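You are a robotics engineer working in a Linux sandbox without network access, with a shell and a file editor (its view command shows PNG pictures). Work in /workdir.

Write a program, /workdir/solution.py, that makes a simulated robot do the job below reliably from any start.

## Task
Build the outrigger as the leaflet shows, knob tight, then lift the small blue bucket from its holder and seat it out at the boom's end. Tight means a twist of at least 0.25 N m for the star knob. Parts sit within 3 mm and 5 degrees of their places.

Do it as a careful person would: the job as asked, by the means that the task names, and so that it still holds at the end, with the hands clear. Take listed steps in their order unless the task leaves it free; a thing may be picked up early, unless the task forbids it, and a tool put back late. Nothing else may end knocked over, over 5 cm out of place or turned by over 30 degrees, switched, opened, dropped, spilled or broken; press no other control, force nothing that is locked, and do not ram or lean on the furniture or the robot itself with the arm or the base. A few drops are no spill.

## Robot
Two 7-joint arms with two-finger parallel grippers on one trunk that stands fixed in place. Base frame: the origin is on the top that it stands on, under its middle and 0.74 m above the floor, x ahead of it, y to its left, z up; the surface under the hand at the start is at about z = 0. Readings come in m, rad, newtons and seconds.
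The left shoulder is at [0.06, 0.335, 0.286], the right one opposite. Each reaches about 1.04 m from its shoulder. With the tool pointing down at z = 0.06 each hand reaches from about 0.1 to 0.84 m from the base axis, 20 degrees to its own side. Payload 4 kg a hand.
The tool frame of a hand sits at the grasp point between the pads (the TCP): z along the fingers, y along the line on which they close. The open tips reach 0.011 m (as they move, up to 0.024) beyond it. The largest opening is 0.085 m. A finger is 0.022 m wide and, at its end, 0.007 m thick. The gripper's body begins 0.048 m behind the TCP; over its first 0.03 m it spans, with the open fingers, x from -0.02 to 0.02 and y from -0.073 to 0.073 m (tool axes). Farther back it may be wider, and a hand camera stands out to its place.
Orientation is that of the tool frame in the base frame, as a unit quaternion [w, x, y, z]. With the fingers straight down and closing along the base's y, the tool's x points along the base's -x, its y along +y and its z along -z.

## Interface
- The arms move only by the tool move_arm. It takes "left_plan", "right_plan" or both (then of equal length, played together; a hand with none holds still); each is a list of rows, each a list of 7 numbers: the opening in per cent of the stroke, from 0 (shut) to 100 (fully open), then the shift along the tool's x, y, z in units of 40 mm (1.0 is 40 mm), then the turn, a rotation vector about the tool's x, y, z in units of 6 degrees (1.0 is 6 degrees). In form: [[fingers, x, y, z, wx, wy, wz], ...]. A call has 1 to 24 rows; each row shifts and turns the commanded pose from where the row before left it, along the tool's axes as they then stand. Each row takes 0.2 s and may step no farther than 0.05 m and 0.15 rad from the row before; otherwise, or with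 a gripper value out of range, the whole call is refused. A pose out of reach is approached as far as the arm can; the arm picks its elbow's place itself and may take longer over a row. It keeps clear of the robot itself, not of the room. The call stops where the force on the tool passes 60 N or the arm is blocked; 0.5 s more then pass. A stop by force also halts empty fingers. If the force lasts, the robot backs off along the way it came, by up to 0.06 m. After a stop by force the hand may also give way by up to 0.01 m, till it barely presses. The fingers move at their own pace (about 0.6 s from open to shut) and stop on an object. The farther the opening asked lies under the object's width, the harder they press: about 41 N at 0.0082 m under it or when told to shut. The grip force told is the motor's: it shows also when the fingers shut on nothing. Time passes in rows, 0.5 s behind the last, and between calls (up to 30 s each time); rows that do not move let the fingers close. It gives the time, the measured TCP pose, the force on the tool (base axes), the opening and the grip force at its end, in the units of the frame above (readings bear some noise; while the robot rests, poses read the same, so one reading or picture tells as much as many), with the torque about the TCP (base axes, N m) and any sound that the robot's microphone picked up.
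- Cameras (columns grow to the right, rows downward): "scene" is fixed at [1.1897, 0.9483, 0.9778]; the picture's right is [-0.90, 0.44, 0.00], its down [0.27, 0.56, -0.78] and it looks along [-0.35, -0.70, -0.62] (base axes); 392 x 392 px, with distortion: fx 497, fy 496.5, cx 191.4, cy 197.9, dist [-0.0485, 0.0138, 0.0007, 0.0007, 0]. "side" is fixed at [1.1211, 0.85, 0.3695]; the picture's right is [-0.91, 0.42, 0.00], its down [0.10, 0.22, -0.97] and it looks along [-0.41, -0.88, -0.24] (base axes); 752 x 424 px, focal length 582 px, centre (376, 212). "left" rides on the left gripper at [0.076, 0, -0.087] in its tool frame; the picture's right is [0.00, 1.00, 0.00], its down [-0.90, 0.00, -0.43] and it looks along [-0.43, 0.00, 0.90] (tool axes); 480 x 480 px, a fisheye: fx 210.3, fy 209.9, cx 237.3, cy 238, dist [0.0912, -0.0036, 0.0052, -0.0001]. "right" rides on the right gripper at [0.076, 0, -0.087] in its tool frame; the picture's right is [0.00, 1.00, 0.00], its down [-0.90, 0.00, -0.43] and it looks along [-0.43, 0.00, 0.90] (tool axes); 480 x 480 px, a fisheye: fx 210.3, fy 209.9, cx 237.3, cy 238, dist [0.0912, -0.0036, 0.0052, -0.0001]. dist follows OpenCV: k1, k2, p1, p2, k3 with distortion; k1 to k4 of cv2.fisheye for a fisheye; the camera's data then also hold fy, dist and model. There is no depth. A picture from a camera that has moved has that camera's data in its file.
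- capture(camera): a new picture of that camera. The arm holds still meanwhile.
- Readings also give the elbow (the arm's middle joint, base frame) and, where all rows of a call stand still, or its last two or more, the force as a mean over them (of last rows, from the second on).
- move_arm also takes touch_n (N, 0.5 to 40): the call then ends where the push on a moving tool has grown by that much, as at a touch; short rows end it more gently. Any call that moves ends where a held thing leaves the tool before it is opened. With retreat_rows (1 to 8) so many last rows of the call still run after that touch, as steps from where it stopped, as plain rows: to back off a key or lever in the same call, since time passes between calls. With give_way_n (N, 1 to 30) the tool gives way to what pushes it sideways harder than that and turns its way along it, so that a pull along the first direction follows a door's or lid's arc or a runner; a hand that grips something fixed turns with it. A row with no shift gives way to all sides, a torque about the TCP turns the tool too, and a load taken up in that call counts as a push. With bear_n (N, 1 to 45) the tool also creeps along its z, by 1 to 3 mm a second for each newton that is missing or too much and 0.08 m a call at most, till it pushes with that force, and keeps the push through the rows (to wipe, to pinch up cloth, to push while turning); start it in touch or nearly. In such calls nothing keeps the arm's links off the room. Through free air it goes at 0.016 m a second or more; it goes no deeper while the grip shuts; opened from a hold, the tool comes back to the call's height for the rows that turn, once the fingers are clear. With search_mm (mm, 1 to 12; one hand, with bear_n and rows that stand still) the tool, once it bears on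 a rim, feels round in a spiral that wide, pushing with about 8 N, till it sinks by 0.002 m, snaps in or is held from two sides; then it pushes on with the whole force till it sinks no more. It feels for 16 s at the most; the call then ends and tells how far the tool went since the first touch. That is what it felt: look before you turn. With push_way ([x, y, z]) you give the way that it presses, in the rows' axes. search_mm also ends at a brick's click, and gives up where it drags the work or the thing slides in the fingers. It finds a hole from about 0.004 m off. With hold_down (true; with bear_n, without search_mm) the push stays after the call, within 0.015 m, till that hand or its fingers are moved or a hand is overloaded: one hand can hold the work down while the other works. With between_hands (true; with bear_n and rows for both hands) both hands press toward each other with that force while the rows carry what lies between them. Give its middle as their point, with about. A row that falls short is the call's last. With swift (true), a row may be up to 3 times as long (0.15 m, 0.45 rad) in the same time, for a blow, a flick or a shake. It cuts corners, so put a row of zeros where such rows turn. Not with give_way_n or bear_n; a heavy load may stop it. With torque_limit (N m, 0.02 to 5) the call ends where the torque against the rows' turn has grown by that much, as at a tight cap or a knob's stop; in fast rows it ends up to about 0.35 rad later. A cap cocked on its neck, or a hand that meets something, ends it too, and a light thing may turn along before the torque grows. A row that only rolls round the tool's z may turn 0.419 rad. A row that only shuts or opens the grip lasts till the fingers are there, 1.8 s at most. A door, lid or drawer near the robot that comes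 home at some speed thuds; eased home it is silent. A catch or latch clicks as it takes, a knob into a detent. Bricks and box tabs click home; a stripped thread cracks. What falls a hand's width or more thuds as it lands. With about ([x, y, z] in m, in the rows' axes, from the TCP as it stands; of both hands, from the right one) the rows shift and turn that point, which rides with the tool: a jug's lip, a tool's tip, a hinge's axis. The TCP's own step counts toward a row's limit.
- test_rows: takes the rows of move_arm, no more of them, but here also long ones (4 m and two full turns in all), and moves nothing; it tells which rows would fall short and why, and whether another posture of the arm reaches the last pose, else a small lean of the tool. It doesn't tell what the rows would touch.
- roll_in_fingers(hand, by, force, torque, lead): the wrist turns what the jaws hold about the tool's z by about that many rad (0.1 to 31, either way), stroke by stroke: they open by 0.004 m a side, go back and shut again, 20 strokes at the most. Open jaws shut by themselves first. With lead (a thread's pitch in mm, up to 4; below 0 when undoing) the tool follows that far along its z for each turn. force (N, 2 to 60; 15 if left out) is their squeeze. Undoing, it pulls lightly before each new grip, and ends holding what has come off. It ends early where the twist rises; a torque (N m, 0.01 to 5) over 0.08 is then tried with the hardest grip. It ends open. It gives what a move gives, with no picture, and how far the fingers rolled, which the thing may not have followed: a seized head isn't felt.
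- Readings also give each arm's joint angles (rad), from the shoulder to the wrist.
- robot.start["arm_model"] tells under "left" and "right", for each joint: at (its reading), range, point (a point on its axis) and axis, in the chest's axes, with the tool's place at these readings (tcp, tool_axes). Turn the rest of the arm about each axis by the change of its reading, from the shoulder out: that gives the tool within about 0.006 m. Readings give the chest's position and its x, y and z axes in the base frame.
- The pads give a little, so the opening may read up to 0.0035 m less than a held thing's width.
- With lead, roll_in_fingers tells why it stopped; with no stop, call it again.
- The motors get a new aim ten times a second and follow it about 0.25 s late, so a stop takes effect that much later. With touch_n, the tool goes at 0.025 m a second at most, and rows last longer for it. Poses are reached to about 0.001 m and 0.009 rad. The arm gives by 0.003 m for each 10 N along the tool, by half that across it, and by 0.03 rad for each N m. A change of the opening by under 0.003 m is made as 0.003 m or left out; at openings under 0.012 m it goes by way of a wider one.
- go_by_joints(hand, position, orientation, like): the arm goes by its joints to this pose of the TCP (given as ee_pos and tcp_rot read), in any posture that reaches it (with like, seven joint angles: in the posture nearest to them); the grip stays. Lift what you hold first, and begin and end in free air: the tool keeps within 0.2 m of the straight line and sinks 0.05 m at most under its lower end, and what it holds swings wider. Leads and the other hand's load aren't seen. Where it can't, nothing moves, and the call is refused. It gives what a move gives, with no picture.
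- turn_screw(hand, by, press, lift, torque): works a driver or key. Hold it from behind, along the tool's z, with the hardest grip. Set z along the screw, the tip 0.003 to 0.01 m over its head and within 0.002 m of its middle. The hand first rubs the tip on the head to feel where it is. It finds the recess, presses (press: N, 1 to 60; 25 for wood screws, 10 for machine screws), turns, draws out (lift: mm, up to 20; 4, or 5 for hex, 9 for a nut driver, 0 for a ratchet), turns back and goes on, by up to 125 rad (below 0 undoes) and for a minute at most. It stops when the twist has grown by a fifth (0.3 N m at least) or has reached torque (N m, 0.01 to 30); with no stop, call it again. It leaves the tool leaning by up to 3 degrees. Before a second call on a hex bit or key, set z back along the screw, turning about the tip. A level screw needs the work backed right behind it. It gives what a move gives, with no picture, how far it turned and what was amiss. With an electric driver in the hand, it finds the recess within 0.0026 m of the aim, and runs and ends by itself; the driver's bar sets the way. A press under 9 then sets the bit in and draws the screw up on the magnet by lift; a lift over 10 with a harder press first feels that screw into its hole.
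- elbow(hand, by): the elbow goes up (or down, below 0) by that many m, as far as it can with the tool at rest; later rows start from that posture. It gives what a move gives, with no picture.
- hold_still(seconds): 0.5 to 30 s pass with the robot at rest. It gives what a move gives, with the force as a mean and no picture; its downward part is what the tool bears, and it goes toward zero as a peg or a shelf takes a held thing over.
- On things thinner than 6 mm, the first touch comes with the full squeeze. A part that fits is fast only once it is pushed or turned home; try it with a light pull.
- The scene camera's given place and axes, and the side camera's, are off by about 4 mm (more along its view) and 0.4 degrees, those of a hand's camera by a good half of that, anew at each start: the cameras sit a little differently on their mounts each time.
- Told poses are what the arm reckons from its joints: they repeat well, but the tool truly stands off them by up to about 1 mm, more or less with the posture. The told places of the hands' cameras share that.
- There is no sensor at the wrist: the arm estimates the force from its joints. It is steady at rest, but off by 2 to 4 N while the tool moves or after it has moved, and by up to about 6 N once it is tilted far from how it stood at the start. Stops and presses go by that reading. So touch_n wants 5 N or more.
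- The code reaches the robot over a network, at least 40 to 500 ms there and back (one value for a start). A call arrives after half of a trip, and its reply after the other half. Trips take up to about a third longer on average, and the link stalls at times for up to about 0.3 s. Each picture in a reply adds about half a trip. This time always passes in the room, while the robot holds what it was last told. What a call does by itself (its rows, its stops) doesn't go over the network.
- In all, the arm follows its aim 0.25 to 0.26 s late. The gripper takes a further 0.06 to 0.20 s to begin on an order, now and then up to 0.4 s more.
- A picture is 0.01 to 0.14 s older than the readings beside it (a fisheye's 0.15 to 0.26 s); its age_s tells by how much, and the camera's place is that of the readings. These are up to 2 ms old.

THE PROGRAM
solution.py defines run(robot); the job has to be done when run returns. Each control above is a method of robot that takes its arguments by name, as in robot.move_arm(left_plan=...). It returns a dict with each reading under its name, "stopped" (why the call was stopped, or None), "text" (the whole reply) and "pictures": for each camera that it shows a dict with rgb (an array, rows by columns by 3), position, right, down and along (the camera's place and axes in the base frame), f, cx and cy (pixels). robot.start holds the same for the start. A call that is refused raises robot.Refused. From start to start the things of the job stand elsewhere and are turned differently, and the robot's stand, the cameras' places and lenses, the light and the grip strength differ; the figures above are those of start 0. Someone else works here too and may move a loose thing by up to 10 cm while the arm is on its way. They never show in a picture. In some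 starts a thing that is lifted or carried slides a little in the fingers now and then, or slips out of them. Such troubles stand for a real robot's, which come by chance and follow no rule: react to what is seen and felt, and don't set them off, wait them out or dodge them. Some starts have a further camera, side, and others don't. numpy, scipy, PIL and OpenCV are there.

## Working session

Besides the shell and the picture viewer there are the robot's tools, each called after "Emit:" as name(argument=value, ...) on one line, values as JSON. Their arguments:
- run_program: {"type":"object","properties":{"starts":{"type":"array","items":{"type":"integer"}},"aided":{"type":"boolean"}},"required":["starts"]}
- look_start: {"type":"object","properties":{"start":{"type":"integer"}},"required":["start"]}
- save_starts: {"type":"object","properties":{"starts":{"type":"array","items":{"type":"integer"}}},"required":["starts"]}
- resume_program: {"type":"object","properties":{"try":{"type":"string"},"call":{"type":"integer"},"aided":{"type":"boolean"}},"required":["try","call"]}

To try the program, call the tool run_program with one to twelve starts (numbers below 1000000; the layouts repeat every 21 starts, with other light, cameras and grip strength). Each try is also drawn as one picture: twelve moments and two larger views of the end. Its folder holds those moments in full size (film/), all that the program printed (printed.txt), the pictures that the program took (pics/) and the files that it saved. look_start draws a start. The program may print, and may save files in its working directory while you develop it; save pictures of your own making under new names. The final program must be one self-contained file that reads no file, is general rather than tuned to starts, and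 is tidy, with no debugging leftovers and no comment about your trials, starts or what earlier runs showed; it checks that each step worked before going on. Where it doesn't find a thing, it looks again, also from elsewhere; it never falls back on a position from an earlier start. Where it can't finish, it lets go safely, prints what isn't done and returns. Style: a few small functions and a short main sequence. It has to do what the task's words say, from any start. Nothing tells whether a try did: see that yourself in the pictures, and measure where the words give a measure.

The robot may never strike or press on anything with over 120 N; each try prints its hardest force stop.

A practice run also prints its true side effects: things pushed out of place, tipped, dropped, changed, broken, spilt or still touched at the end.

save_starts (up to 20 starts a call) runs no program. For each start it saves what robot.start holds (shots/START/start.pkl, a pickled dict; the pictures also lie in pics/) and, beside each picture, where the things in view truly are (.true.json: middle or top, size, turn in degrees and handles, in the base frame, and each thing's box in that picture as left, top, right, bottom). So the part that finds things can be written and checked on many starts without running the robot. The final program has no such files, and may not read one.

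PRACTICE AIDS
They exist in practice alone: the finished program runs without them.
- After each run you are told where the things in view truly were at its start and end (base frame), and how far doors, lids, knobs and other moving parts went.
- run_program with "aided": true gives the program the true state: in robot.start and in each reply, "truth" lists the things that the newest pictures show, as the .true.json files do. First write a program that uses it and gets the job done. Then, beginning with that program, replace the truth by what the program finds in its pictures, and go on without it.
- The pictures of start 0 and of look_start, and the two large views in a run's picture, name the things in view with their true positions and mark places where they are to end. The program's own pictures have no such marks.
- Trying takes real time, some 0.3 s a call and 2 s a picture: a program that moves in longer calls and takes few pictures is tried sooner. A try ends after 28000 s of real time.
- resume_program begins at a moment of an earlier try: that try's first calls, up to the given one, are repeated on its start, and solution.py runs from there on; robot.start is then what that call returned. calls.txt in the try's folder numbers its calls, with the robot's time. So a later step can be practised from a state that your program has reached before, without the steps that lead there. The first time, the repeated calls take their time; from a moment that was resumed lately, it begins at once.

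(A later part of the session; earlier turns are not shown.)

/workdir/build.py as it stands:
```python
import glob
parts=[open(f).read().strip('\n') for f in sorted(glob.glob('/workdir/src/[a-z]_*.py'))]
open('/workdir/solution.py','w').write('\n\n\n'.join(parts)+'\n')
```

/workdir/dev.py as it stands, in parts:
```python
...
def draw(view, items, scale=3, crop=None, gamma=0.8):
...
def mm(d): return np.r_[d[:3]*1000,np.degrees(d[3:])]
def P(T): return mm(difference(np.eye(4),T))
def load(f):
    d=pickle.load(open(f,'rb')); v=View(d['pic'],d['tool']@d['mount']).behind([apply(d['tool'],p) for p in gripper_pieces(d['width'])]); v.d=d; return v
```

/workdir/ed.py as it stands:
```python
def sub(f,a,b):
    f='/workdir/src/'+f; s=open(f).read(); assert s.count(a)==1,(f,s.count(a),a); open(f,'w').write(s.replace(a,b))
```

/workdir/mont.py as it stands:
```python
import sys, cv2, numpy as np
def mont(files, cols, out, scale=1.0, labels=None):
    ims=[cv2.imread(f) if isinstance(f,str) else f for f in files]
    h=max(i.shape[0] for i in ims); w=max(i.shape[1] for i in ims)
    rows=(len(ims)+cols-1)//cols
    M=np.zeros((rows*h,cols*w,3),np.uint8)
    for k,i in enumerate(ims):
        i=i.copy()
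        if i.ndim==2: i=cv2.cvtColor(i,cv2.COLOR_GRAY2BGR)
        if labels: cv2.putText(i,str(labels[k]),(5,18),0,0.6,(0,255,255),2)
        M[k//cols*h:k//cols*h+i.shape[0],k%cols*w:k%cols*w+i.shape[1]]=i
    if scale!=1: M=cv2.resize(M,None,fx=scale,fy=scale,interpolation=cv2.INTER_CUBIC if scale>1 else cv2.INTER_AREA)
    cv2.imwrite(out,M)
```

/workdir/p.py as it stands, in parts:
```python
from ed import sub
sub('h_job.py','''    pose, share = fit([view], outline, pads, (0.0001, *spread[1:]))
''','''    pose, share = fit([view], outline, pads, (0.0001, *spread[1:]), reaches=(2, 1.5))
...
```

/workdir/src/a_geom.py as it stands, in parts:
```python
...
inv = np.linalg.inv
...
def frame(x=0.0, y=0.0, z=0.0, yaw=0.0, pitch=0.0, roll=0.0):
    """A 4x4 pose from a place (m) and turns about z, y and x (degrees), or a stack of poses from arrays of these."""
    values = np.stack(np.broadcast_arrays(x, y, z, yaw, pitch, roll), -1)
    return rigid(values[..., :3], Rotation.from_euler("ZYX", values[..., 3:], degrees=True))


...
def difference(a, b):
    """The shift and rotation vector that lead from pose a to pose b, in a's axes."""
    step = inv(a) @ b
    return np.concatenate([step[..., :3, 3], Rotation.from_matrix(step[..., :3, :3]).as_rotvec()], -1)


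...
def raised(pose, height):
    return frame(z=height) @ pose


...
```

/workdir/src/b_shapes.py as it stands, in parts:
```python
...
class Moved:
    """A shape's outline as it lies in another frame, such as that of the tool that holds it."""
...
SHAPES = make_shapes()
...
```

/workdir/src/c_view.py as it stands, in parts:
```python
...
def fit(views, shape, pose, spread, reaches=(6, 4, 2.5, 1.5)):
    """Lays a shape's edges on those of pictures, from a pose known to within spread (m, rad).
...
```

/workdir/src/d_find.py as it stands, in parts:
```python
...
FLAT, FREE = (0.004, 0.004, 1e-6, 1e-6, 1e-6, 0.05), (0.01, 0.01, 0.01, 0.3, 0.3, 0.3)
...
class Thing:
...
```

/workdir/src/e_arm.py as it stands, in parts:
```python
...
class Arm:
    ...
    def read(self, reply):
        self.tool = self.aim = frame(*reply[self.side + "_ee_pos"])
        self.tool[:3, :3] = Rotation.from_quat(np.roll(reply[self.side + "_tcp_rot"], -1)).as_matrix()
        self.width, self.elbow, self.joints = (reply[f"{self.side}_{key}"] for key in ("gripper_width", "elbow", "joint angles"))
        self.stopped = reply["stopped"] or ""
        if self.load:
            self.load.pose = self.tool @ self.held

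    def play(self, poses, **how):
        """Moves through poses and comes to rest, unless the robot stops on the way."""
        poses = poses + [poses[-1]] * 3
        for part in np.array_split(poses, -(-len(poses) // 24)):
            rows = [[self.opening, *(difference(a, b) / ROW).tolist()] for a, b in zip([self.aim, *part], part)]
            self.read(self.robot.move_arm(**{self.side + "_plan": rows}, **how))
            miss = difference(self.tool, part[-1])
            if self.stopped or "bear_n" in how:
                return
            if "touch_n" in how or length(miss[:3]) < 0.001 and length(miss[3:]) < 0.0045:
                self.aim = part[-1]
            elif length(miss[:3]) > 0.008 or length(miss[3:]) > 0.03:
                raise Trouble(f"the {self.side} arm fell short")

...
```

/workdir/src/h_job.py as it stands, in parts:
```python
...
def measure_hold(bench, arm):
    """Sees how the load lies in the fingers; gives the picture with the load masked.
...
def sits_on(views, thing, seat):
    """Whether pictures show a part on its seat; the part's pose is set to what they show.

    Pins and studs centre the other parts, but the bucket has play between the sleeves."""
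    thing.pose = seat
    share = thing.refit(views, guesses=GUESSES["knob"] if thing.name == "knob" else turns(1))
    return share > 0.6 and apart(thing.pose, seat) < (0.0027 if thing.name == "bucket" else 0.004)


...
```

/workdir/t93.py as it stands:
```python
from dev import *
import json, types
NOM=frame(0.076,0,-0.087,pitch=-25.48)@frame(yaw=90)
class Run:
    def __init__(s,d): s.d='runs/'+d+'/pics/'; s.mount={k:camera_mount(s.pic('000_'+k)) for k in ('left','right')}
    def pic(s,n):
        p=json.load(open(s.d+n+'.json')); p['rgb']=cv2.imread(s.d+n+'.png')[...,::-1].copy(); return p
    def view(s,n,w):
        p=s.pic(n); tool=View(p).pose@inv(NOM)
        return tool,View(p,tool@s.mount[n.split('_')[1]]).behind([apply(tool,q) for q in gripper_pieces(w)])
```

View /workdir/v/m.png

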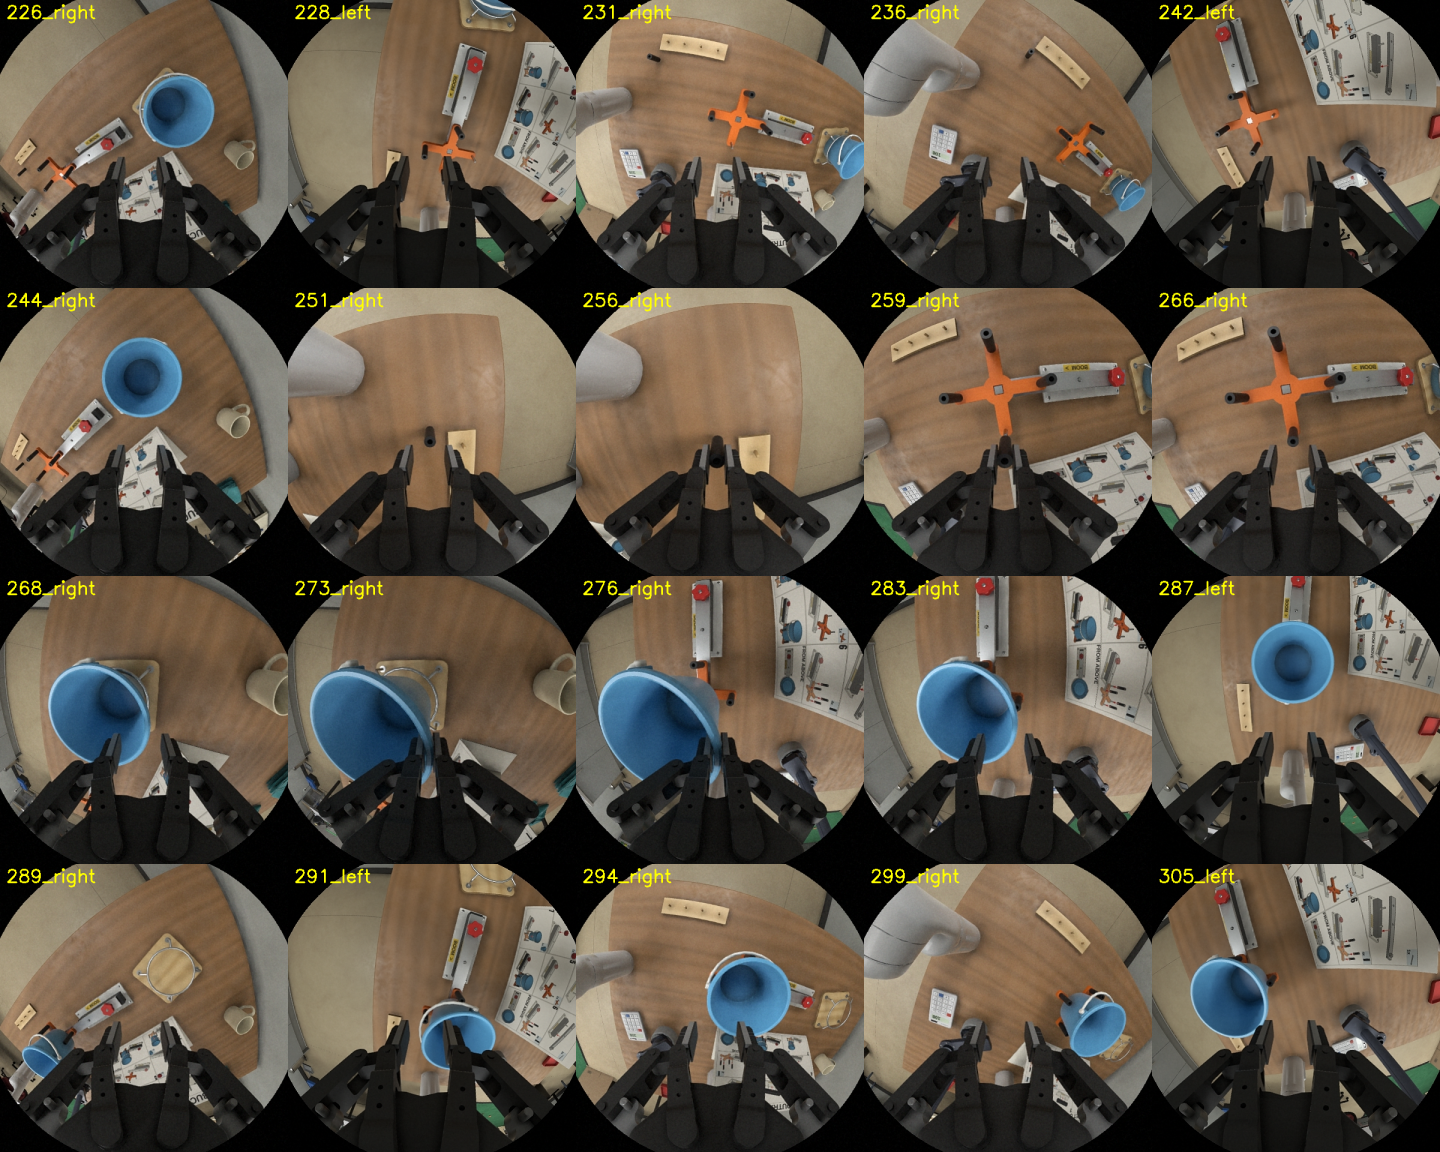

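```bash
cd /workdir && cat > t97.py <<'E'
from t93 import *
r=Run('044_start3014')
def show(n,w,name,pose,spread=FLAT):
    tool,v=r.view(n,w); p,s=fit([v],SHAPES[name],pose,spread); print(n,name,P(p).round(1),round(s,2)); return tool,v,p
cr=frame(.367,.062,.056,-135)
for n in ('259_right','266_right','231_right','242_left','228_left'): show(n,.03,'cross',cr)
b=frame(.367,.062,.07,135); ims=[]
for n in ('283_right','287_left','289_right','291_left','294_right','299_right','305_left'):
    t,v,p=show(n,.03,'bucket',b); show(n,.03,'bucket',b,FREE)
    if n<'288': ims.append(draw(v,[('bucket',p)],2))
b0=frame(.694,-.273,.014,153)
show('268_right',.04,'bucket',b0); show('244_right',.04,'bucket',b0)
t1,v,p=show('273_right',.008,'bucket',raised(b0,.07),FREE); print(P(inv(t1)@p).round(1))
t2,v=r.view('276_right',.008); t2,v,p=show('276_right',.008,'bucket',t2@inv(t1)@p,FREE); print(P(inv(t2)@p).round(1)); ims.append(draw(v,[('bucket',p)],2))
mont(ims,3,'v/m.png',0.6)
E
python3 t97.py; sed -n '/^Grasp/,$p' src/f_plan.py | sed -n 1,70p
```

```text
259_right cross [ 365.7   63.    56.     0.     0.  -135.1] 0.84
266_right cross [ 365.2   62.7   56.     0.     0.  -135. ] 0.82
231_right cross [ 365.4   63.4   56.    -0.    -0.  -135. ] 0.88
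242_left cross [ 366.2   62.4   56.    -0.     0.  -135. ] 0.75
228_left cross [ 366.7   61.8   56.     0.     0.  -135.1] 0.66
283_right bucket [365.8  59.8  70.    0.   -0.  135.1] 0.92
283_right bucket [365.1  60.4  70.7   0.7  -0.6 150.1] 0.92
287_left bucket [366.7  59.4  70.    0.   -0.  135. ] 1.0
287_left bucket [371.8  57.3  71.   -3.7  -0.  135. ] 1.0
289_right bucket [363.2  63.2  70.   -0.    0.  135.2] 0.81
289_right bucket [360.4  61.8  69.8   0.5   1.8 132.1] 0.82
291_left bucket [368.5  58.2  70.   -0.    0.  134.9] 0.8
291_left bucket [370.6  57.6  71.2  -0.9  -0.  135.6] 0.86
294_right bucket [365.9  60.9  70.   -0.    0.  135.2] 0.94
294_right bucket [366.   61.3  71.2  -0.1   0.  142.5] 0.93
299_right bucket [364.3  61.8  70.   -0.    0.  135. ] 0.8
299_right bucket [365.9  61.   70.4  -1.5   0.5 135.6] 0.82
305_left bucket [366.   57.7  70.    0.   -0.  135.1] 0.95
305_left bucket [365.4  57.9  70.2   0.5  -0.1 140.2] 0.95
268_right bucket [ 692.4 -272.7   14.     0.    -0.   153.2] 0.86
244_right bucket [ 692.2 -272.1   14.    -0.    -0.   153. ] 1.0
273_right bucket [ 688.9 -278.    72.4    1.     2.7  154.3] 0.26
[ -1.4 -48.  141.   -0.1 179.  -17. ]
276_right bucket [364.7  64.4 153.9  -0.   -0.1 154. ] 0.85
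[ -2.  -51.5 142.2  29.2 175.2 -13.9]
Grasp = collections.namedtuple("Grasp", "pose cost span wide")
Plan = collections.namedtuple("Plan", "cost arm thing grasp pick place held then", defaults=[None])


def grasp_at(hold, span, lean=0, roll=0, cost=0.0, margin=0.018):
    """The grasp whose lowest finger tip is level with a hold, the tool leaning away from its camera."""
    pose = frame(roll=roll) @ frame(pitch=-lean) @ DOWN @ frame(z=-0.015)
    return Grasp(hold @ raised(pose, -apply(pose, finger_points(span))[:, 2].min()), cost, span, span + margin + 0.016 * (span < 0.01))


def pinches(thing, leans, fine):
    """The ways to take a fallen part by a pair of its sides, with the hand clear of the rest of it."""
    least = min(abs((thing.pose @ place)[2, 1]) for place, _, _ in PINCHES[thing.name])
    rolls = (0, -12, 12) if fine and thing.name in ("riser", "boom") else (0,)
    depths = (0.009, 0.0045, -0.003) if thing.name == "riser" else (0.009, 0.0045)
    for (place, span, cost), side, lean, roll, depth in itertools.product(PINCHES[thing.name], turns(2), leans, rolls, depths):
        x, y, z = (thing.pose @ place)[2, :3]
        if abs(y) < least + 0.3:
            hold = place @ frame(pitch=np.degrees(np.arctan2(x, z))) @ side @ frame(z=-depth)
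            grasp = grasp_at(hold, span, lean, roll, cost + 60 * (0.009 - depth) + abs(roll) / 6, 0.012 if fine and not roll else 0.018)
            free = abs(grasp.pose[:3, 2] @ place[:3, 0]) < 0.8 or thing.name in ("knob", "sleeve")
            if free and (grasp.pose[2, 2] < 0 or thing.name != "bucket"):
                yield grasp


def grasps(thing, fine):
    """The ways to hold a part, in coarse or fine steps, with the tool's pose in the part's frame."""
    span, leans = WIDTHS[thing.name], range(-25, 66, 5) if fine else (0, 10, 20, 30, 40, 50, -15)
    if thing.tumbled:
        return list(pinches(thing, leans, fine))
    if thing.lies():
        across = [grasp_at(inv(LYING) @ frame(x, 0, 0.0012, 180), span, lean, roll, 40 * (0.014 - x) + abs(roll) / 12)
                  for x in (0.014, 0, -0.014) for lean in (leans if fine else (0, 15, 35, 45, 55)) for roll in (0, -12, 12)]
        return across + [grasp_at(inv(LYING) @ frame(0, y, 0.0012, 90), 0.058, lean, cost=2)
                         for y in (0, -0.006, 0.006) for lean in leans if fine]
    most = ROLLS.get(thing.name, (0, 0))[fine]
    return [grasp_at(hold, span, lean, roll, cost + abs(roll) / 2.5 + abs(lean) / 40)
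            for hold, cost in HOLDS[thing.name] for lean in leans for roll in {0, *range(-most, most + 1, 2)}]


def lift_for(thing):
    """How far a part has to go straight up to be free of what it stands on."""
    return 0.06 if thing.pose[2, 3] > 0.009 else 0.02


def strains(arm, poses, rise):
    return np.maximum(arm.strain(poses), arm.strain(raised(poses, rise)))


def best_pose(arm, poses, costs, grasp, obstacles, limit=np.inf):
    """(Cost, pose) for the cheapest of the poses where the opened hand has room to come and go, if one is under the limit."""
    best, points = (limit, None), finger_points(grasp.wide)
    for k in np.argsort(costs):
        if costs[k] >= best[0]:
            break
        if (apply(poses[k], points)[:, 2].min() > 0.001 and (arm.bulk(poses[k]) @ (0, 0, 1, -1)).min() > 0
                and obstacles.clearance(arm, poses[k], points) > 0.0005):
            room = min(obstacles.clearance(arm, raised(backed(poses[k], back), rise), points) for back, rise in WAY_BACK)
            if room > 0.003:
                best = min(best, (costs[k] + 120 * max(0.016 - room, 0), poses[k]), key=lambda option: option[0])
    return best


def plan_move(arms, thing, seats, entry, obstacles, fine=False):
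    """The arm and the grasp that best take a part to one of its (pose, cost) seats, or None."""
    aspects = inv(LYING) @ turns(2) @ LYING if thing.lies() else turns(1 if thing.tumbled else SYMMETRY[thing.name])
    ways, lift, (seats_at, dislikes) = grasps(thing, fine), lift_for(thing), map(np.array, zip(*seats))
    picks, best, least = thing.pose @ aspects @ np.reshape([grasp.pose for grasp in ways], (-1, 1, 4, 4)), None, np.inf
    options = [(costs + grasp.cost, arm, grasp, poses)
               for arm in arms for costs, grasp, poses in zip(strains(arm, picks, lift), ways, picks)]
```

```bash
cd /workdir && cat > t97.py <<'E'
from t93 import *
r=Run('044_start3014')
t0,v=r.view('268_right',.04); b0,s=fit([v],SHAPES['bucket'],frame(.694,-.273,.014,153),FLAT)
t1,v1=r.view('273_right',.0077); t2,v2=r.view('276_right',.0077); t3,v3=r.view('283_right',.04)
held=inv(raised(t1,-.06))@b0; print(P(held))
class A: pass
class B:
    def look_past(s,a,t): return a.view
ims=[]
for t,v in ((t1,v1),(t2,v2)):
    a=A(); a.tool=t; a.view=v; a.held=held; a.width=.0077; a.span=.0087; a.load=Thing('bucket',t@held); before=a.load.pose
    measure_hold(B(),a); held=a.held; print(P(before),P(a.load.pose),P(held)); ims.append(draw(v,[('bucket',a.load.pose)],2))
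    for sp in ((.002,.0005,.002,.03,.04,.01),(.002,.0005,.002,.03,.04,.05),(.002,.002,.002,.05,.05,.05)):
        pads=t@frame(pitch=np.degrees(np.arctan2(-t[2,0],-t[2,2]))); local=inv(pads)@before
        p,s=fit([v],Moved(SHAPES['bucket'],local),pads,sp); print('   ',sp,P(p@local),round(s,2),mm(difference(pads,p)))
print(P(t2),P(t3),P(t3@frame(z=.025)), P(t3@frame(z=.025)@held))
mont(ims,2,'v/m.png',0.8)
E
python3 t97.py
```

```text
[  -0.46  -54.5   140.37    1.73 -179.31   13.74]
[ 692.43 -272.67   74.      0.     -0.    153.2 ] [ 689.82 -273.96   71.62    1.06    0.44  153.33] [ -2.26 -51.88 142.38  -1.6  178.87 -14.47]
    (0.002, 0.0005, 0.002, 0.03, 0.04, 0.01) [ 689.82 -273.96   71.62    1.06    0.44  153.33] 0.83 [-0.06  1.46  1.57 -0.48 -0.7  -0.03]
    (0.002, 0.0005, 0.002, 0.03, 0.04, 0.05) [ 689.84 -273.76   71.53    1.08    0.36  153.46] 0.82 [ 0.1   1.41  1.75 -0.42 -0.74 -0.15]
    (0.002, 0.002, 0.002, 0.05, 0.05, 0.05) [ 690.03 -274.14   72.02    1.01    0.21  153.23] 0.88 [ 0.06  1.89  1.32 -0.31 -0.68  0.07]
[364.76  64.86 153.81   0.32  -0.09 134.05] [364.76  64.52 153.72   0.21  -0.13 133.98] [ -2.02 -51.62 142.44  -1.7  178.95 -14.37]
    (0.002, 0.0005, 0.002, 0.03, 0.04, 0.01) [364.86  64.5  153.7    0.15  -0.15 134.04] 0.78 [ 0.06  0.44  0.17  0.1   0.11 -0.01]
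    (0.002, 0.0005, 0.002, 0.03, 0.04, 0.05) [364.67  64.48 153.77   0.26  -0.1  134.05] 0.83 [ 0.12  0.4   0.01  0.03  0.04 -0.01]
    (0.002, 0.002, 0.002, 0.05, 0.05, 0.05) [364.77  64.45 153.85   0.21  -0.18 133.98] 0.83 [0.1  0.53 0.01 0.1  0.06 0.06]
[ 313.47   11.49  286.06 -158.5    65.57   -5.78] [ 313.23   10.75  256.55 -158.45   65.58   -5.81] [ 316.18   13.48  231.88 -158.45   65.58   -5.81] [367.57  66.56  99.59   0.19  -0.18 133.96]
```

View /workdir/v/m.png

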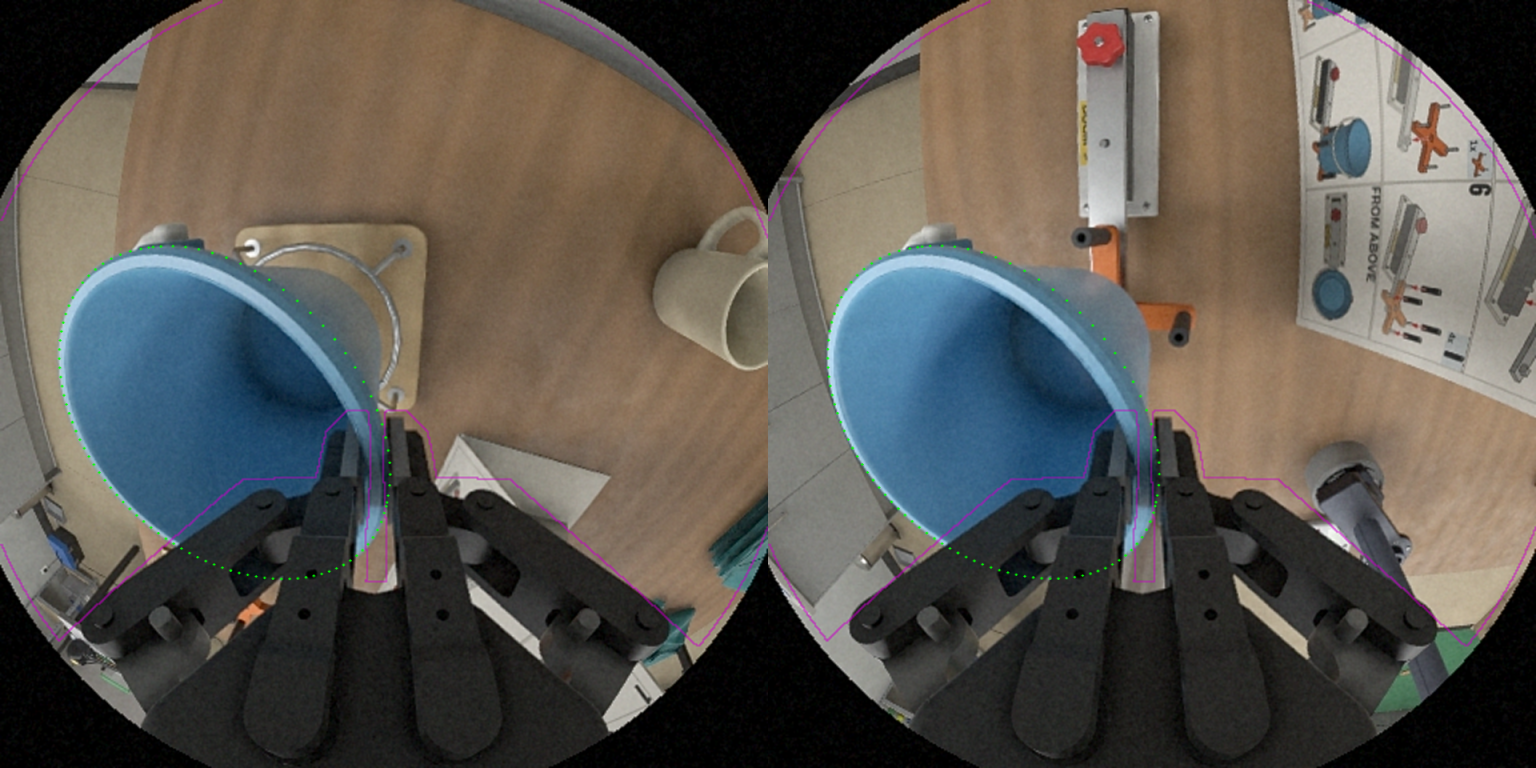

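```bash
cd /workdir && grep -n "sits_on" wrap.py | head -3; grep -h -i "sits.*bucket" runs/03[6-9]*/log.txt runs/04*/log.txt | cut -c1-160 | tail -70
```

```text
(no output)
```

```bash
cd /workdir && cat wrap.py | cut -c1-220 | head -90; grep -n -i "bucket" runs/043_start4036/log.txt | tail -8 | cut -c1-220
```

```text
# development wrapper: logs calls and fits
import dev, os, time, pickle, traceback, numpy as np
from dev import *
N=[0]; B=[None]; T0=time.time()
def log(*a):
    with open('log.txt','a') as f: print(*a,file=f)
def rel(T):
    b=B[0]
    return P(inv(b.plate.pose)@T).round(1) if b is not None and hasattr(b,'plate') else P(T).round(1)
class Spy:
    def __init__(s,r): s.r=r; s.start=r.start; s.Refused=r.Refused; s.last=r.start; s.all={}
    def __getattr__(s,k):
        f=getattr(s.r,k)
        def g(**kw):
            N[0]+=1; rep=f(**kw); s.last=rep if 't' in rep else s.last
            side=kw.get('hand') or kw.get('camera') or ('left' if 'left_plan' in kw else 'right')
            short={a:(len(v) if a.endswith('plan') else np.round(v,2).tolist() if isinstance(v,(list,float)) else v) for a,v in kw.items()}
            if side in('left','right') and side+'_ee_pos' in rep and k!='capture':
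                log(f"  #{N[0]} t{rep['t']:.0f} {k} {short} p{np.array(rep[side+'_ee_pos'])*1000} F{np.array(rep[side+'_force'])} w{rep[side+'_gripper_width']*1000:.1f}"+(f" q{np.array(rep[side+'_joint angles']).round(1)
            if 'truth' in rep and rep['truth']:
                s.truth=rep['truth']
                for name in {t['name'] for t in s.truth}:
                    ts=[t for t in s.truth if t['name']==name]
                    if name!='guide sleeve' or len(ts)==4:
                        for j,t in enumerate(ts): s.all[name,j]=t
            return rep
        return g
def trace(owner,name,fmt):
    f=getattr(owner,name)
    def g(*a,**k):
        t=time.time()
        try: r=f(*a,**k)
        except Trouble as e:
            log(f'{name} TROUBLE {e}'); raise
        try: s=fmt(r,*a,**k)
        except Exception as e: s='fmt '+repr(e)
        if s: log(name,s,f'[{time.time()-t:.1f}s]')
        return r
    setattr(owner,name,g)
_init=Bench.__init__
def init(s,r): B[0]=s; _init(s,r)
Bench.__init__=init
K=[0]; QUIET=[False]; SPY=[None]
TN={'riser':('riser block',.016),'boom':('boom',.0125),'cross':('carrier cross',.024),'bucket':('small bucket',.068),'sleeve':('guide sleeve',.029),'knob':('star knob',.009)}
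def terr(thing,axes=None):
    tr=getattr(SPY[0],'truth',None)
    if not tr or thing.name not in TN: return ''
    n,h=TN[thing.name]; c=apply(thing.pose,np.array([0,0,h])); ts=[np.array(t['centre']) for t in tr if t['name']==n]
    if not ts: return ''
    e=c-min(ts,key=lambda t:length(t-c))
    return f' ERR {((e if axes is None else e@axes[:3,:3])*1000).round(1)}'

_refit=Thing.refit
def refit(s,views,*a,**k):
    before=s.pose; share=_refit(s,views,*a,**k)
    if len(views)==1:
        K[0]+=1; log(f'refit[{K[0]}] {s.name} share {share:.2f} moved {mm(difference(before,s.pose)).round(1)} at {rel(s.pose)}'+terr(s,B[0].plate.pose if hasattr(B[0],'plate') else None))
        cv2.imwrite(f'fit{K[0]:02d}_{s.name}.jpg',draw(views[0],[(s.shape,s.pose)],2))
        pickle.dump((views[0].picture,views[0].pose,views[0].clear>0,s.name,before,s.pose),open(f'fit{K[0]:02d}.pkl','wb'))
    return share
Thing.refit=refit
_mh=dev.measure_hold
def mh(bench,arm):
    before=arm.held; v=_mh(bench,arm); K[0]+=1
    log(f'hold[{K[0]}] {arm.load.name} moved {mm(difference(before,arm.held)).round(1)} w {arm.width*1000:.1f}'+terr(arm.load,B[0].plate.pose))
    cv2.imwrite(f'fit{K[0]:02d}_hold_{arm.load.name}.jpg',draw(v,[(arm.load.shape,arm.load.pose)],2))
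    pickle.dump((v.picture,v.pose,arm.tool,arm.width,arm.load.name,before,arm.held),open(f'hold{K[0]:02d}.pkl','wb'))
    return v
dev.measure_hold=mh
trace(Bench,'find_plate',lambda r,b:str(P(b.plate.pose)))
trace(Bench,'survey',lambda r,b,*a:f'{len(b.views)} views; plate {P(b.plate.pose)}; '+'; '.join(f'{t.name}{"*"*int(t.seated)} {rel(t.pose)[[0,1,2,5]].round().astype(int).tolist()}{"L"*int(t.lies())}{"T"*int(t.tumbled)}' 
_so=Bench.sort_out; SN=[0]
def so(b,views):
    SN[0]+=1; pickle.dump((b.plate.pose,[(t.name,t.pose,t.seated) for t in b.things],[(v.picture,v.pose,v.clear>0) for v in views]),open(f'survey{SN[0]:02d}.pkl','wb'))
    return _so(b,views)
Bench.sort_out=so
def planfmt(p,*a,**k):
    return 'none' if not p else f'{p.thing.name} {p.arm.side} cost {p.cost:.1f} pick {p.arm.posture(p.pick)} place {p.arm.posture(p.place)}'
trace(dev,'plan_step',planfmt)
trace(dev,'set_aside',lambda r,b,t,*a:f'{t.name} {r}')
trace(dev,'fit_part',lambda r,b,s:f'=== {s.name} DONE {rel(r.pose)}')
trace(dev,'settle',lambda r,*a:f'{r and r.side}')
trace(dev,'tighten',lambda r,*a:'=== DONE')
_fallen=dev.fallen
def desc(t): T=t.pose; return f"{rel(frame(*t.middle()))[:3].round()} tilt {np.degrees(np.arccos(T[2,2].clip(-1,1))):.0f} slopes {np.degrees(np.arcsin(T[2,:2].clip(-1,1))).round()} {'T' if t.tumbled else 'up'}"
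def fallen(views,bare,guess):
    name,centre,known=guess.name,guess.pose,B[0].things+[t for t in B[0].earlier if not B[0].named(t.name) and t.name!=guess.name]
    share,t=_fallen(views,bare,guess); K[0]+=1
    tr=[x for x in getattr(SPY[0],'all',{}).values() if x['name']==TN[name][0]]; tr=sorted(tr,key=lambda x:length(x['centre']-t.middle()))[:1]
    log(f'fallen[{K[0]}] {name} {len(views)} views share {share:.2f} {desc(t)}'+(f" TRUE tilt {tr[0].get('tilt',0)} err {((apply(t.pose,np.array([0,0,TN[name][1]]))-tr[0]['centre'])*1000).round()}" if tr else ''))
242:fallen[49] bucket 3 views share 0.84 [206.   4.  93.] tilt 0 slopes [-0.  0.] up TRUE tilt 0 err [-1. -1. -2.]
243:survey 5 views; plate [512.18 -80.91  -0.     0.    -0.   135.02]; plate* [0, 0, 0, 0]; holder [-249, 52, 0, 1]; cross* [204, 0, 56, -179]; knob* [-45, 0, 56, -122]; boom* [69, 1, 44, 0]; riser* [0, 1, 12, 180]; slee
244:plan_step bucket left cost 0.0 pick [-58.18   0.41   0.2   11.83  -0.27   8.21] place [-57.83   0.42   0.2   12.85   0.     8.5 ] [0.0s]
246:refit[50] bucket share 0.82 moved [ 0.  -0.2  0.  -0.   0.   0.4] at [205.7   3.5  68.2   0.3   0.3  -1. ] ERR [ 0.2  0.9 -1.8]
251:hold[51] bucket moved [ 0.7  2.8 -0.8  0.5 -0.8 -0. ] w 8.7 ERR [ 0.1  0.1 -0.5]
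253:hold[52] bucket moved [-0.2  0.4  0.3 -0.   0.  -0.1] w 8.7 ERR [-0.1  1.4 -0.5]
260:refit[54] bucket share 0.94 moved [-0.3 -0.   0.  -0.  -0.   0.6] at [203.9   1.2  70.   -0.   -0.    0.6] ERR [ 0.2  1.  -0. ]
261:fit_part === bucket DONE [203.9   1.2  70.   -0.   -0.    0.6] [40.2s]
```

```bash
cd /workdir && python3 - <<'E'
import glob,re,numpy as np
for f in sorted(glob.glob('runs/03[4-9]*/log.txt')+glob.glob('runs/04*/log.txt')):
    L=open(f).read().split('\n'); out=[]
    for i,l in enumerate(L):
        m=re.match(r'refit\[\d+\] bucket share (\S+) moved \[(.*?)\] at \[(.*?)\](?: ERR \[(.*?)\])?',l)
        if m:
            mv=np.array(m[2].split(),float); at=np.array(m[3].split(),float)
            if abs(at[2]-70)<.2 and at[0]>190:
                e=np.array(m[4].split(),float) if m[4] else np.zeros(3)
                out.append(f'{np.hypot(*mv[:2]):.1f}/{np.hypot(at[0]-e[0]-205,at[1]-e[1]):.1f}')
    if out: print(f[5:18].replace('_start',':'),' '.join(out),end=' | ')
E
```

```text
038:1011 0.7/1.8 | 038:1014 0.9/1.8 | 038:1015 2.7/0.9 | 038:1025 0.9/0.5 | 038:1026 0.5/1.1 | 038:1028 2.7/1.8 | 038:2023 1.3/1.1 | 038:2031 1.7/0.8 | 038:2036 1.3/3.2 | 038:2057 1.4/1.5 | 038:2061 0.1/2.5 | 040:1021 1.1/1.1 | 040:4000 0.4/1.1 | 040:4001 0.0/470.3 0.8/1.7 | 040:4002 0.1/2.4 | 040:4003 1.0/1.0 | 040:4004 1.8/1.8 | 040:4006 0.0/472.6 0.0/472.6 0.0/472.6 0.0/472.6 0.0/472.6 0.0/472.6 0.0/472.6 0.0/472.6 0.1/472.6 | 040:4007 1.6/2.7 | 040:4008 1.6/3.4 | 040:4010 1.6/0.7 | 041:4005 1.1/0.5 | 041:4006 1.4/0.3 | 041:4009 1.5/2.1 | 041:4011 6.7/459.7 6.5/456.5 1.2/0.6 | 041:4012 6.8/492.9 5.5/493.0 1.2/0.4 | 041:4014 8.1/461.4 0.9/461.2 0.0/462.4 0.1/462.4 0.3/1.4 | 041:4017 10.8/421.2 10.3/420.7 0.4/2.4 | 041:4020 0.0/470.8 0.0/473.0 0.5/1.2 | 041:4023 0.0/488.4 0.0/487.3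 0.3/2.1 | 041:4032 1.0/2.5 | 041:4033 0.9/1.1 | 041:4034 1.1/2.4 | 043:3005 1.1/1.4 | 043:4035 4.2/2.9 4.0/3.0 0.9/2.4 | 043:4036 3.8/2.3 3.2/2.3 0.3/1.3 | 043:4037 4.0/3.5 5.0/3.5 0.6/4.1 1.6/0.5 | 043:4038 0.0/419.7 2.0/3.0 | 043:4039 0.8/0.4 | 043:4040 1.5/1.3 | 043:4041 0.6/0.4 | 043:4042 0.4/0.4 | 043:4043 1.0/0.8 | 043:4044 1.6/0.2 | 043:4045 1.4/1.5 | 
```

```bash
cd /workdir && tail -3 runs/040_start4008/log.txt | cut -c1-400; tail -12 wrap.py | cut -c1-260; cat brief.sh; python3 -c "
import pickle,numpy as np
from dev import *
PL=pickle.load(open('plates.pkl','rb')); print(type(PL)); print([P(PL[i])[[0,1,5]].round(1).tolist() for i in range(21)])"; ls runs/040_start4008/pics | tail -4
```

```text
refit[57] bucket share 0.91 moved [-1.  -1.3 -0.  -0.  -0.  -0.3] at [203.8  -2.8  70.   -0.   -0.   -0.4] ERR [-0.1  0.4 -0.1]
fit_part === bucket DONE [203.8  -2.8  70.   -0.   -0.   -0.4] [30.5s]
END calls 244 t 706 wall 590
def go(robot,fn=None):
    spy=SPY[0]=Spy(robot)
    try: (fn or dev.run)(spy)
    except Exception: log(traceback.format_exc()); print(traceback.format_exc()[-600:])
    log(f'END calls {N[0]} t {spy.last["t"]:.0f} wall {time.time()-T0:.0f}')
trace(dev,'rake_in',lambda r,b,t:f'{t.name} {r}')
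_wo=Bench.way_out
def wo(b,arm):
    r=_wo(b,arm)
    if r.any(): log('WAYOUT',arm.load.name,(r*1000).round())
    return r
Bench.way_out=wo
#!/bin/bash
# brief.sh RUN : one block per start
for d in $(ls -d runs/$1_start* | sort -V); do echo "== $d: $(grep -c search_mm $d/log.txt) searches; $(grep -c go_by_joints $d/log.txt) flips; $(grep -c '=== .* DONE' $d/log.txt) parts; $(tail -1 $d/log.txt)"; grep -E "TROUBLE|Error|DROP|^fallen|^hand_over" $d/log.txt | grep -v purpose | sed 's/ views share//; s/\[[0-9.]*s\]//; s/\. / /g; s/\.\]/]/g; s/  */ /g' | cut -c1-130 | head -${2:-12}; done
<class 'dict'>
[[606.4, -219.3, 90.0], [511.0, -81.5, 134.8], [512.7, -80.3, 134.8], [603.9, -219.5, 89.9], [513.4, -81.1, 135.0], [344.1, -230.1, 45.0], [606.1, -219.2, 90.0], [604.5, -221.0, 90.0], [273.0, -653.9, 45.1], [512.5, -82.2, 134.9], [280.9, -204.9, -0.2], [509.7, -81.8, 134.8], [512.8, -80.9, 134.8], [604.6, -220.6, 89.8], [512.7, -80.5, 134.9], [329.4, -155.8, 0.1], [511.4, -81.4, 134.5], [606.3, -220.4, 90.3], [607.3, -219.6, 90.2], [442.4, -82.3, 135.1], [600.1, -221.6, 90.0]]
278_right.json
278_right.png
284_right.json
284_right.png
```

```bash
cd /workdir && python3 - <<'E'
from ed import sub
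sub('h_job.py','(0.0027 if thing.name == "bucket" else 0.004)','(0.002 if thing.name == "bucket" else 0.004)')
E
python3 build.py; cat src/e_arm.py; awk '{print $1,$4}' runs/044_start3020/calls.txt | tr '\n' ' ' | sed 's/move_arm/m/g; s/capture/C/g' | cut -c1-1500
```

```text
# ---------------------------------------------------------------- arms

UPPER, FORE, HAND, REACH, STROKE = 0.421, 0.314, 0.3095, 0.722, 0.085
ROW = np.r_[[0.04] * 3, [np.radians(6)] * 3]


def stepped(waypoints, to_pose, pace=1.0):
    """Poses a row apart that lead through waypoints, starting and ending gently."""
    fine = np.vstack([np.linspace(a, b, 12) for a, b in zip(waypoints, waypoints[1:])])
    steps = difference(to_pose(fine[:-1]), to_pose(fine[1:]))
    way = np.r_[0, np.cumsum(np.maximum(length(steps[:, :3]) / 0.035, length(steps[:, 3:]) / 0.11) / pace + 1e-9)]
    speeds = np.minimum(np.arange(1, np.ceil(way[-1]) + 3), 3)
    marks = np.cumsum(np.minimum(speeds, speeds[::-1]))
    return list(to_pose(np.transpose([np.interp(marks * way[-1] / marks[-1], way, column) for column in fine.T])))


class Arm:
    """One arm: its readings, the pose that it was last told (aim), and what it holds."""

    def __init__(self, robot, side):
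        self.robot, self.side, self.opening, self.load, self.shunned = robot, side, 100, None, []
        model = robot.start["arm_model"][side]
        self.shoulder = np.array([*model["point"][0][:2], robot.start["chest position"][2]])
        self.winding = np.sign(model["axis"][0][2])
        self.mount = camera_mount(robot.start["pictures"][side])
        self.read(robot.start)

    def read(self, reply):
        self.tool = self.aim = frame(*reply[self.side + "_ee_pos"])
        self.tool[:3, :3] = Rotation.from_quat(np.roll(reply[self.side + "_tcp_rot"], -1)).as_matrix()
        self.width, self.elbow, self.joints = (reply[f"{self.side}_{key}"] for key in ("gripper_width", "elbow", "joint angles"))
        self.stopped = reply["stopped"] or ""
        if self.load:
            self.load.pose = self.tool @ self.held

    def play(self, poses, **how):
        """Moves through poses and comes to rest, unless the robot stops on the way."""
        poses = poses + [poses[-1]] * 3
        for part in np.array_split(poses, -(-len(poses) // 24)):
            rows = [[self.opening, *(difference(a, b) / ROW).tolist()] for a, b in zip([self.aim, *part], part)]
            self.read(self.robot.move_arm(**{self.side + "_plan": rows}, **how))
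            miss = difference(self.tool, part[-1])
            if self.stopped or "bear_n" in how:
                return
            if "touch_n" in how or length(miss[:3]) < 0.001 and length(miss[3:]) < 0.0045:
                self.aim = part[-1]
            elif length(miss[:3]) > 0.008 or length(miss[3:]) > 0.03:
                raise Trouble(f"the {self.side} arm fell short")

    def slide(self, target, pace=0.4, **how):
        """Moves straight to a pose."""
        start = self.aim
        self.play(stepped([np.zeros(6), difference(start, target)], lambda step: start @ nudge(step), pace), **how)

    def grip(self, opening):
        self.opening = opening
        self.play([self.aim])

    def posture(self, pose):
        """A pose as the wrist's bearing and distance from the shoulder, the height, and the tool's twist and lean."""
        out = pose[:3, 3] - HAND * pose[:3, 2] - self.shoulder
        angles = Rotation.from_matrix((frame(yaw=-heading(out)) @ pose @ DOWN)[:3, :3]).as_euler("ZYX", degrees=True)
        return np.array([heading(out), length(out[:2]), pose[2, 3], *angles])

    def posture_now(self):
        posture = self.posture(self.aim)
        posture[3] += 360 * round((self.winding * np.degrees(self.joints[6]) - posture[3]) / 360)
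        return posture

    def pose(self, posture):
        bearing, radius, z, twist, pitch, roll = np.transpose(posture)
        pose = frame(*self.shoulder, bearing) @ frame(radius, 0, 0, twist, pitch, roll + 180) @ frame(z=HAND)
        pose[..., 2, 3] = z
        return pose

    def above(self, pose, rise):
        """The pose raised, with the wrist drawn in as far as that needs."""
        posture = self.posture(raised(pose, rise))
        height = self.links(pose)[2][2] + rise - self.shoulder[2]
        posture[1] = min(posture[1], np.sqrt(max((REACH - 0.001) ** 2 - height ** 2, 0)))
        return self.pose(posture)

    def links(self, pose):
        """Shoulder, raised elbow and wrist for a pose of the tool, or for a stack of them."""
        wrist = pose[..., :3, 3] - HAND * pose[..., :3, 2]
        span, way = length(wrist - self.shoulder)[..., None], unit(wrist - self.shoulder)
        along = np.minimum((span ** 2 + UPPER ** 2 - FORE ** 2) / (2 * span), UPPER)
        rise = np.sqrt(np.maximum(UPPER ** 2 - along ** 2, 0)) * unit(UP - way * way[..., 2:])
        return self.shoulder, self.shoulder + along * way + rise, wrist

    def reaches(self, pose):
        shoulder, elbow, wrist = self.links(pose)
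        span, straight = length(wrist - shoulder), np.sum(unit(wrist - elbow) * pose[..., :3, 2], -1)
        return (0.28 < span) & (span < REACH) & (length((wrist - shoulder)[..., :2]) > 0.2) & (straight > -0.35)

    def strain(self, pose):
        """How awkward poses are: stretched, folded, crowded, twisted, leaning, with a straight wrist, or tried in vain."""
        shoulder, elbow, wrist = self.links(pose)
        out, span = wrist - shoulder, length(wrist - shoulder)
        twist, outward = (heading(pose[..., :3, 0]) - heading(out) + 180) % 360 - 180, heading(out) * np.sign(shoulder[1])
        bend = np.sum(np.cross(unit(wrist - elbow), pose[..., :3, 2]) * unit(np.cross(UP, out)), -1)
        crowding = 0.21 - length((wrist - shoulder * (1, -1, 1))[..., :2])
        failures = sum((apart(pose, other) < 0.02) & (np.sum(pose[..., :3, :3] * other[:3, :3], (-1, -2)) > 2.9) for other in self.shunned)
        cost = (40 * np.max([span - 0.69, 0.35 - span, crowding, 0 * span], 0) + (twist / 150) ** 4 + 2 * (1 + pose[..., 2, 2])
                + 8 * np.maximum(0.3 - bend, 0) + 0.6 * failures)
        possible = self.reaches(pose) & (pose[..., 2, 2] < -0.3) & (abs(twist) <= 150) & (-100 < outward) & (outward < 150)
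        return np.where(possible, cost, np.inf)[()]

    def bulk(self, pose):
        """Balls (x, y, z, radius) that fill the arm's links, the hand's body and its camera."""
        shoulder, elbow, wrist = self.links(pose)
        links = np.vstack([np.linspace(shoulder, elbow, 8)[3:], np.linspace(elbow, wrist, 6)[1:]])
        hand = apply(pose, np.array([(0, 0, -z) for z in (0.125, 0.155, 0.185, 0.22, 0.26)] + [(0.072, 0, -0.1)]))
        return np.c_[np.vstack([links, hand]), [0.065] * 10 + [0.044] * 5 + [0.033]]

    def mirrored(self):
        """Whether the arm reaches backward over its shoulder, which leaves its first joint little room."""
        return abs(self.winding * np.degrees(self.joints[0]) - self.posture(self.tool)[0]) > 80

    def face_forward(self):
        bearing, _, _, twist, _, _ = self.winding * np.radians(self.posture_now())
        orientation = np.roll(Rotation.from_matrix(self.tool[:3, :3]).as_quat(), 1)
        self.read(self.robot.go_by_joints(hand=self.side, position=self.tool[:3, 3].tolist(), orientation=orientation.tolist(),
                                          like=[bearing, 0.4, 0, 1.4, 0, 1.3, twist]))

    def raise_elbow(self):
        if self.elbow[2] < self.links(self.tool)[1][2] - 0.03:
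            self.read(self.robot.elbow(hand=self.side, by=0.25))

    def look(self, picture=None):
        """What the hand's camera sees past the gripper."""
        picture = picture or self.robot.capture(camera=self.side)["pictures"][self.side]
        return View(picture, self.tool @ self.mount).behind([apply(self.tool, piece) for piece in gripper_pieces(self.width)])
1 m 2 m 3 C 4 m 5 C 6 m 7 m 8 C 9 m 10 C 11 m 12 m 13 C 14 m 15 C 16 m 17 C 18 m 19 m 20 m 21 m 22 C 23 m 24 m 25 elbow 26 C 27 m 28 m 29 m 30 m 31 m 32 C 33 m 34 m 35 m 36 C 37 m 38 m 39 m 40 m 41 C 42 m 43 C 44 m 45 m 46 m 47 m 48 m 49 C 50 m 51 m 52 C 53 m 54 m 55 m 56 m 57 C 58 m 59 m 60 m 61 m 62 C 63 m 64 m 65 m 66 m 67 m 68 C 69 m 70 C 71 m 72 m 73 m 74 m 75 C 76 m 77 m 78 m 79 C 80 m 81 m 82 m 83 m 84 m 85 m 86 m 87 m 88 m 89 m 90 m 91 m 92 m 93 m 94 C 95 m 96 C 97 m 98 m 99 m 100 m 101 C 102 m 103 C 104 m 105 m 106 m 107 m 108 m 109 m 110 m 111 C 112 m 113 C 114 m 115 C 116 m 117 C 118 m 119 C 120 m 121 m 122 C 123 m 124 C 125 m 126 m 127 m 128 roll_in_fingers 129 roll_in_fingers 130 roll_in_fingers 131 roll_in_fingers 132 m 133 m 134 m 135 m 136 C 137 m 138 m 139 m 140 m 141 C 142 m 143 C 144 m 145 m 146 m 147 m 148 m 149 C 150 m 151 C 152 m 153 m 154 m 155 m 156 C 157 m 158 C 159 m 160 m 161 m 162 m 163 m 164 C 165 m 166 C 167 m 168 m 169 m 170 m 171 C 172 m 173 C 174 m 175 m 176 m 177 m 178 m 179 C 180 m 181 m 182 C 183 m 184 m 185 m 186 m 187 C 188 m 189 m 190 C 191 m 192 m 193 m 194 m 195 m 196 C 197 m 198 C 199 m 200 m 201 m 202 m 203 C 204 m 205 C 206 m 207 m 208 m 209 m 210 m 211 C 212 m 213 C 214 m 215 m 216 m 217 m 218 C 219 m 220 m 221 C 222 m 223 m 224 m 225 m 226 m 227 C 
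```

```bash
cd /workdir && cat > tm.py <<'E'
# tm.py RUN a b : montage of an unaided run's pictures a..b
import sys,os,cv2
from mont import mont
d='runs/'+sys.argv[1]+'/pics/'; a,b=map(int,sys.argv[2:4]); ims=[]
for n in sorted(f for f in os.listdir(d) if f.endswith('.png') and a<=int(f[:3])<=b and f[4] in 'lr'):
    im=cv2.imread(d+n); cv2.putText(im,n[:5],(10,30),0,1,(0,255,255),2); ims.append(im)
k=4 if len(ims)<=12 else 6
mont(ims,k,'v/m.png',(0.7 if k==4 else 0.45)); print(len(ims))
E
python3 tm.py 044_start3020 60 140; sed -n 79,112p runs/044_start3020/calls.txt | tr '\n' ';'
```

```text
13
79 191.7 s capture;80 194.0 s move_arm;81 197.0 s move_arm;82 198.9 s move_arm;83 201.0 s move_arm;84 203.3 s move_arm;85 205.5 s move_arm;86 207.6 s move_arm;87 209.9 s move_arm;88 211.9 s move_arm;89 213.7 s move_arm;90 215.6 s move_arm;91 217.3 s move_arm;92 219.4 s move_arm;93 221.7 s move_arm;94 221.8 s capture;95 227.2 s move_arm;96 227.4 s capture;97 229.6 s move_arm;98 231.9 s move_arm;99 233.8 s move_arm;100 236.0 s move_arm;101 236.2 s capture;102 241.3 s move_arm;103 241.4 s capture;104 243.8 s move_arm;105 245.4 s move_arm;106 263.3 s move_arm;107 265.6 s move_arm;108 267.7 s move_arm;109 270.8 s move_arm;110 273.4 s move_arm;111 273.6 s capture;112 277.1 s move_arm;
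```

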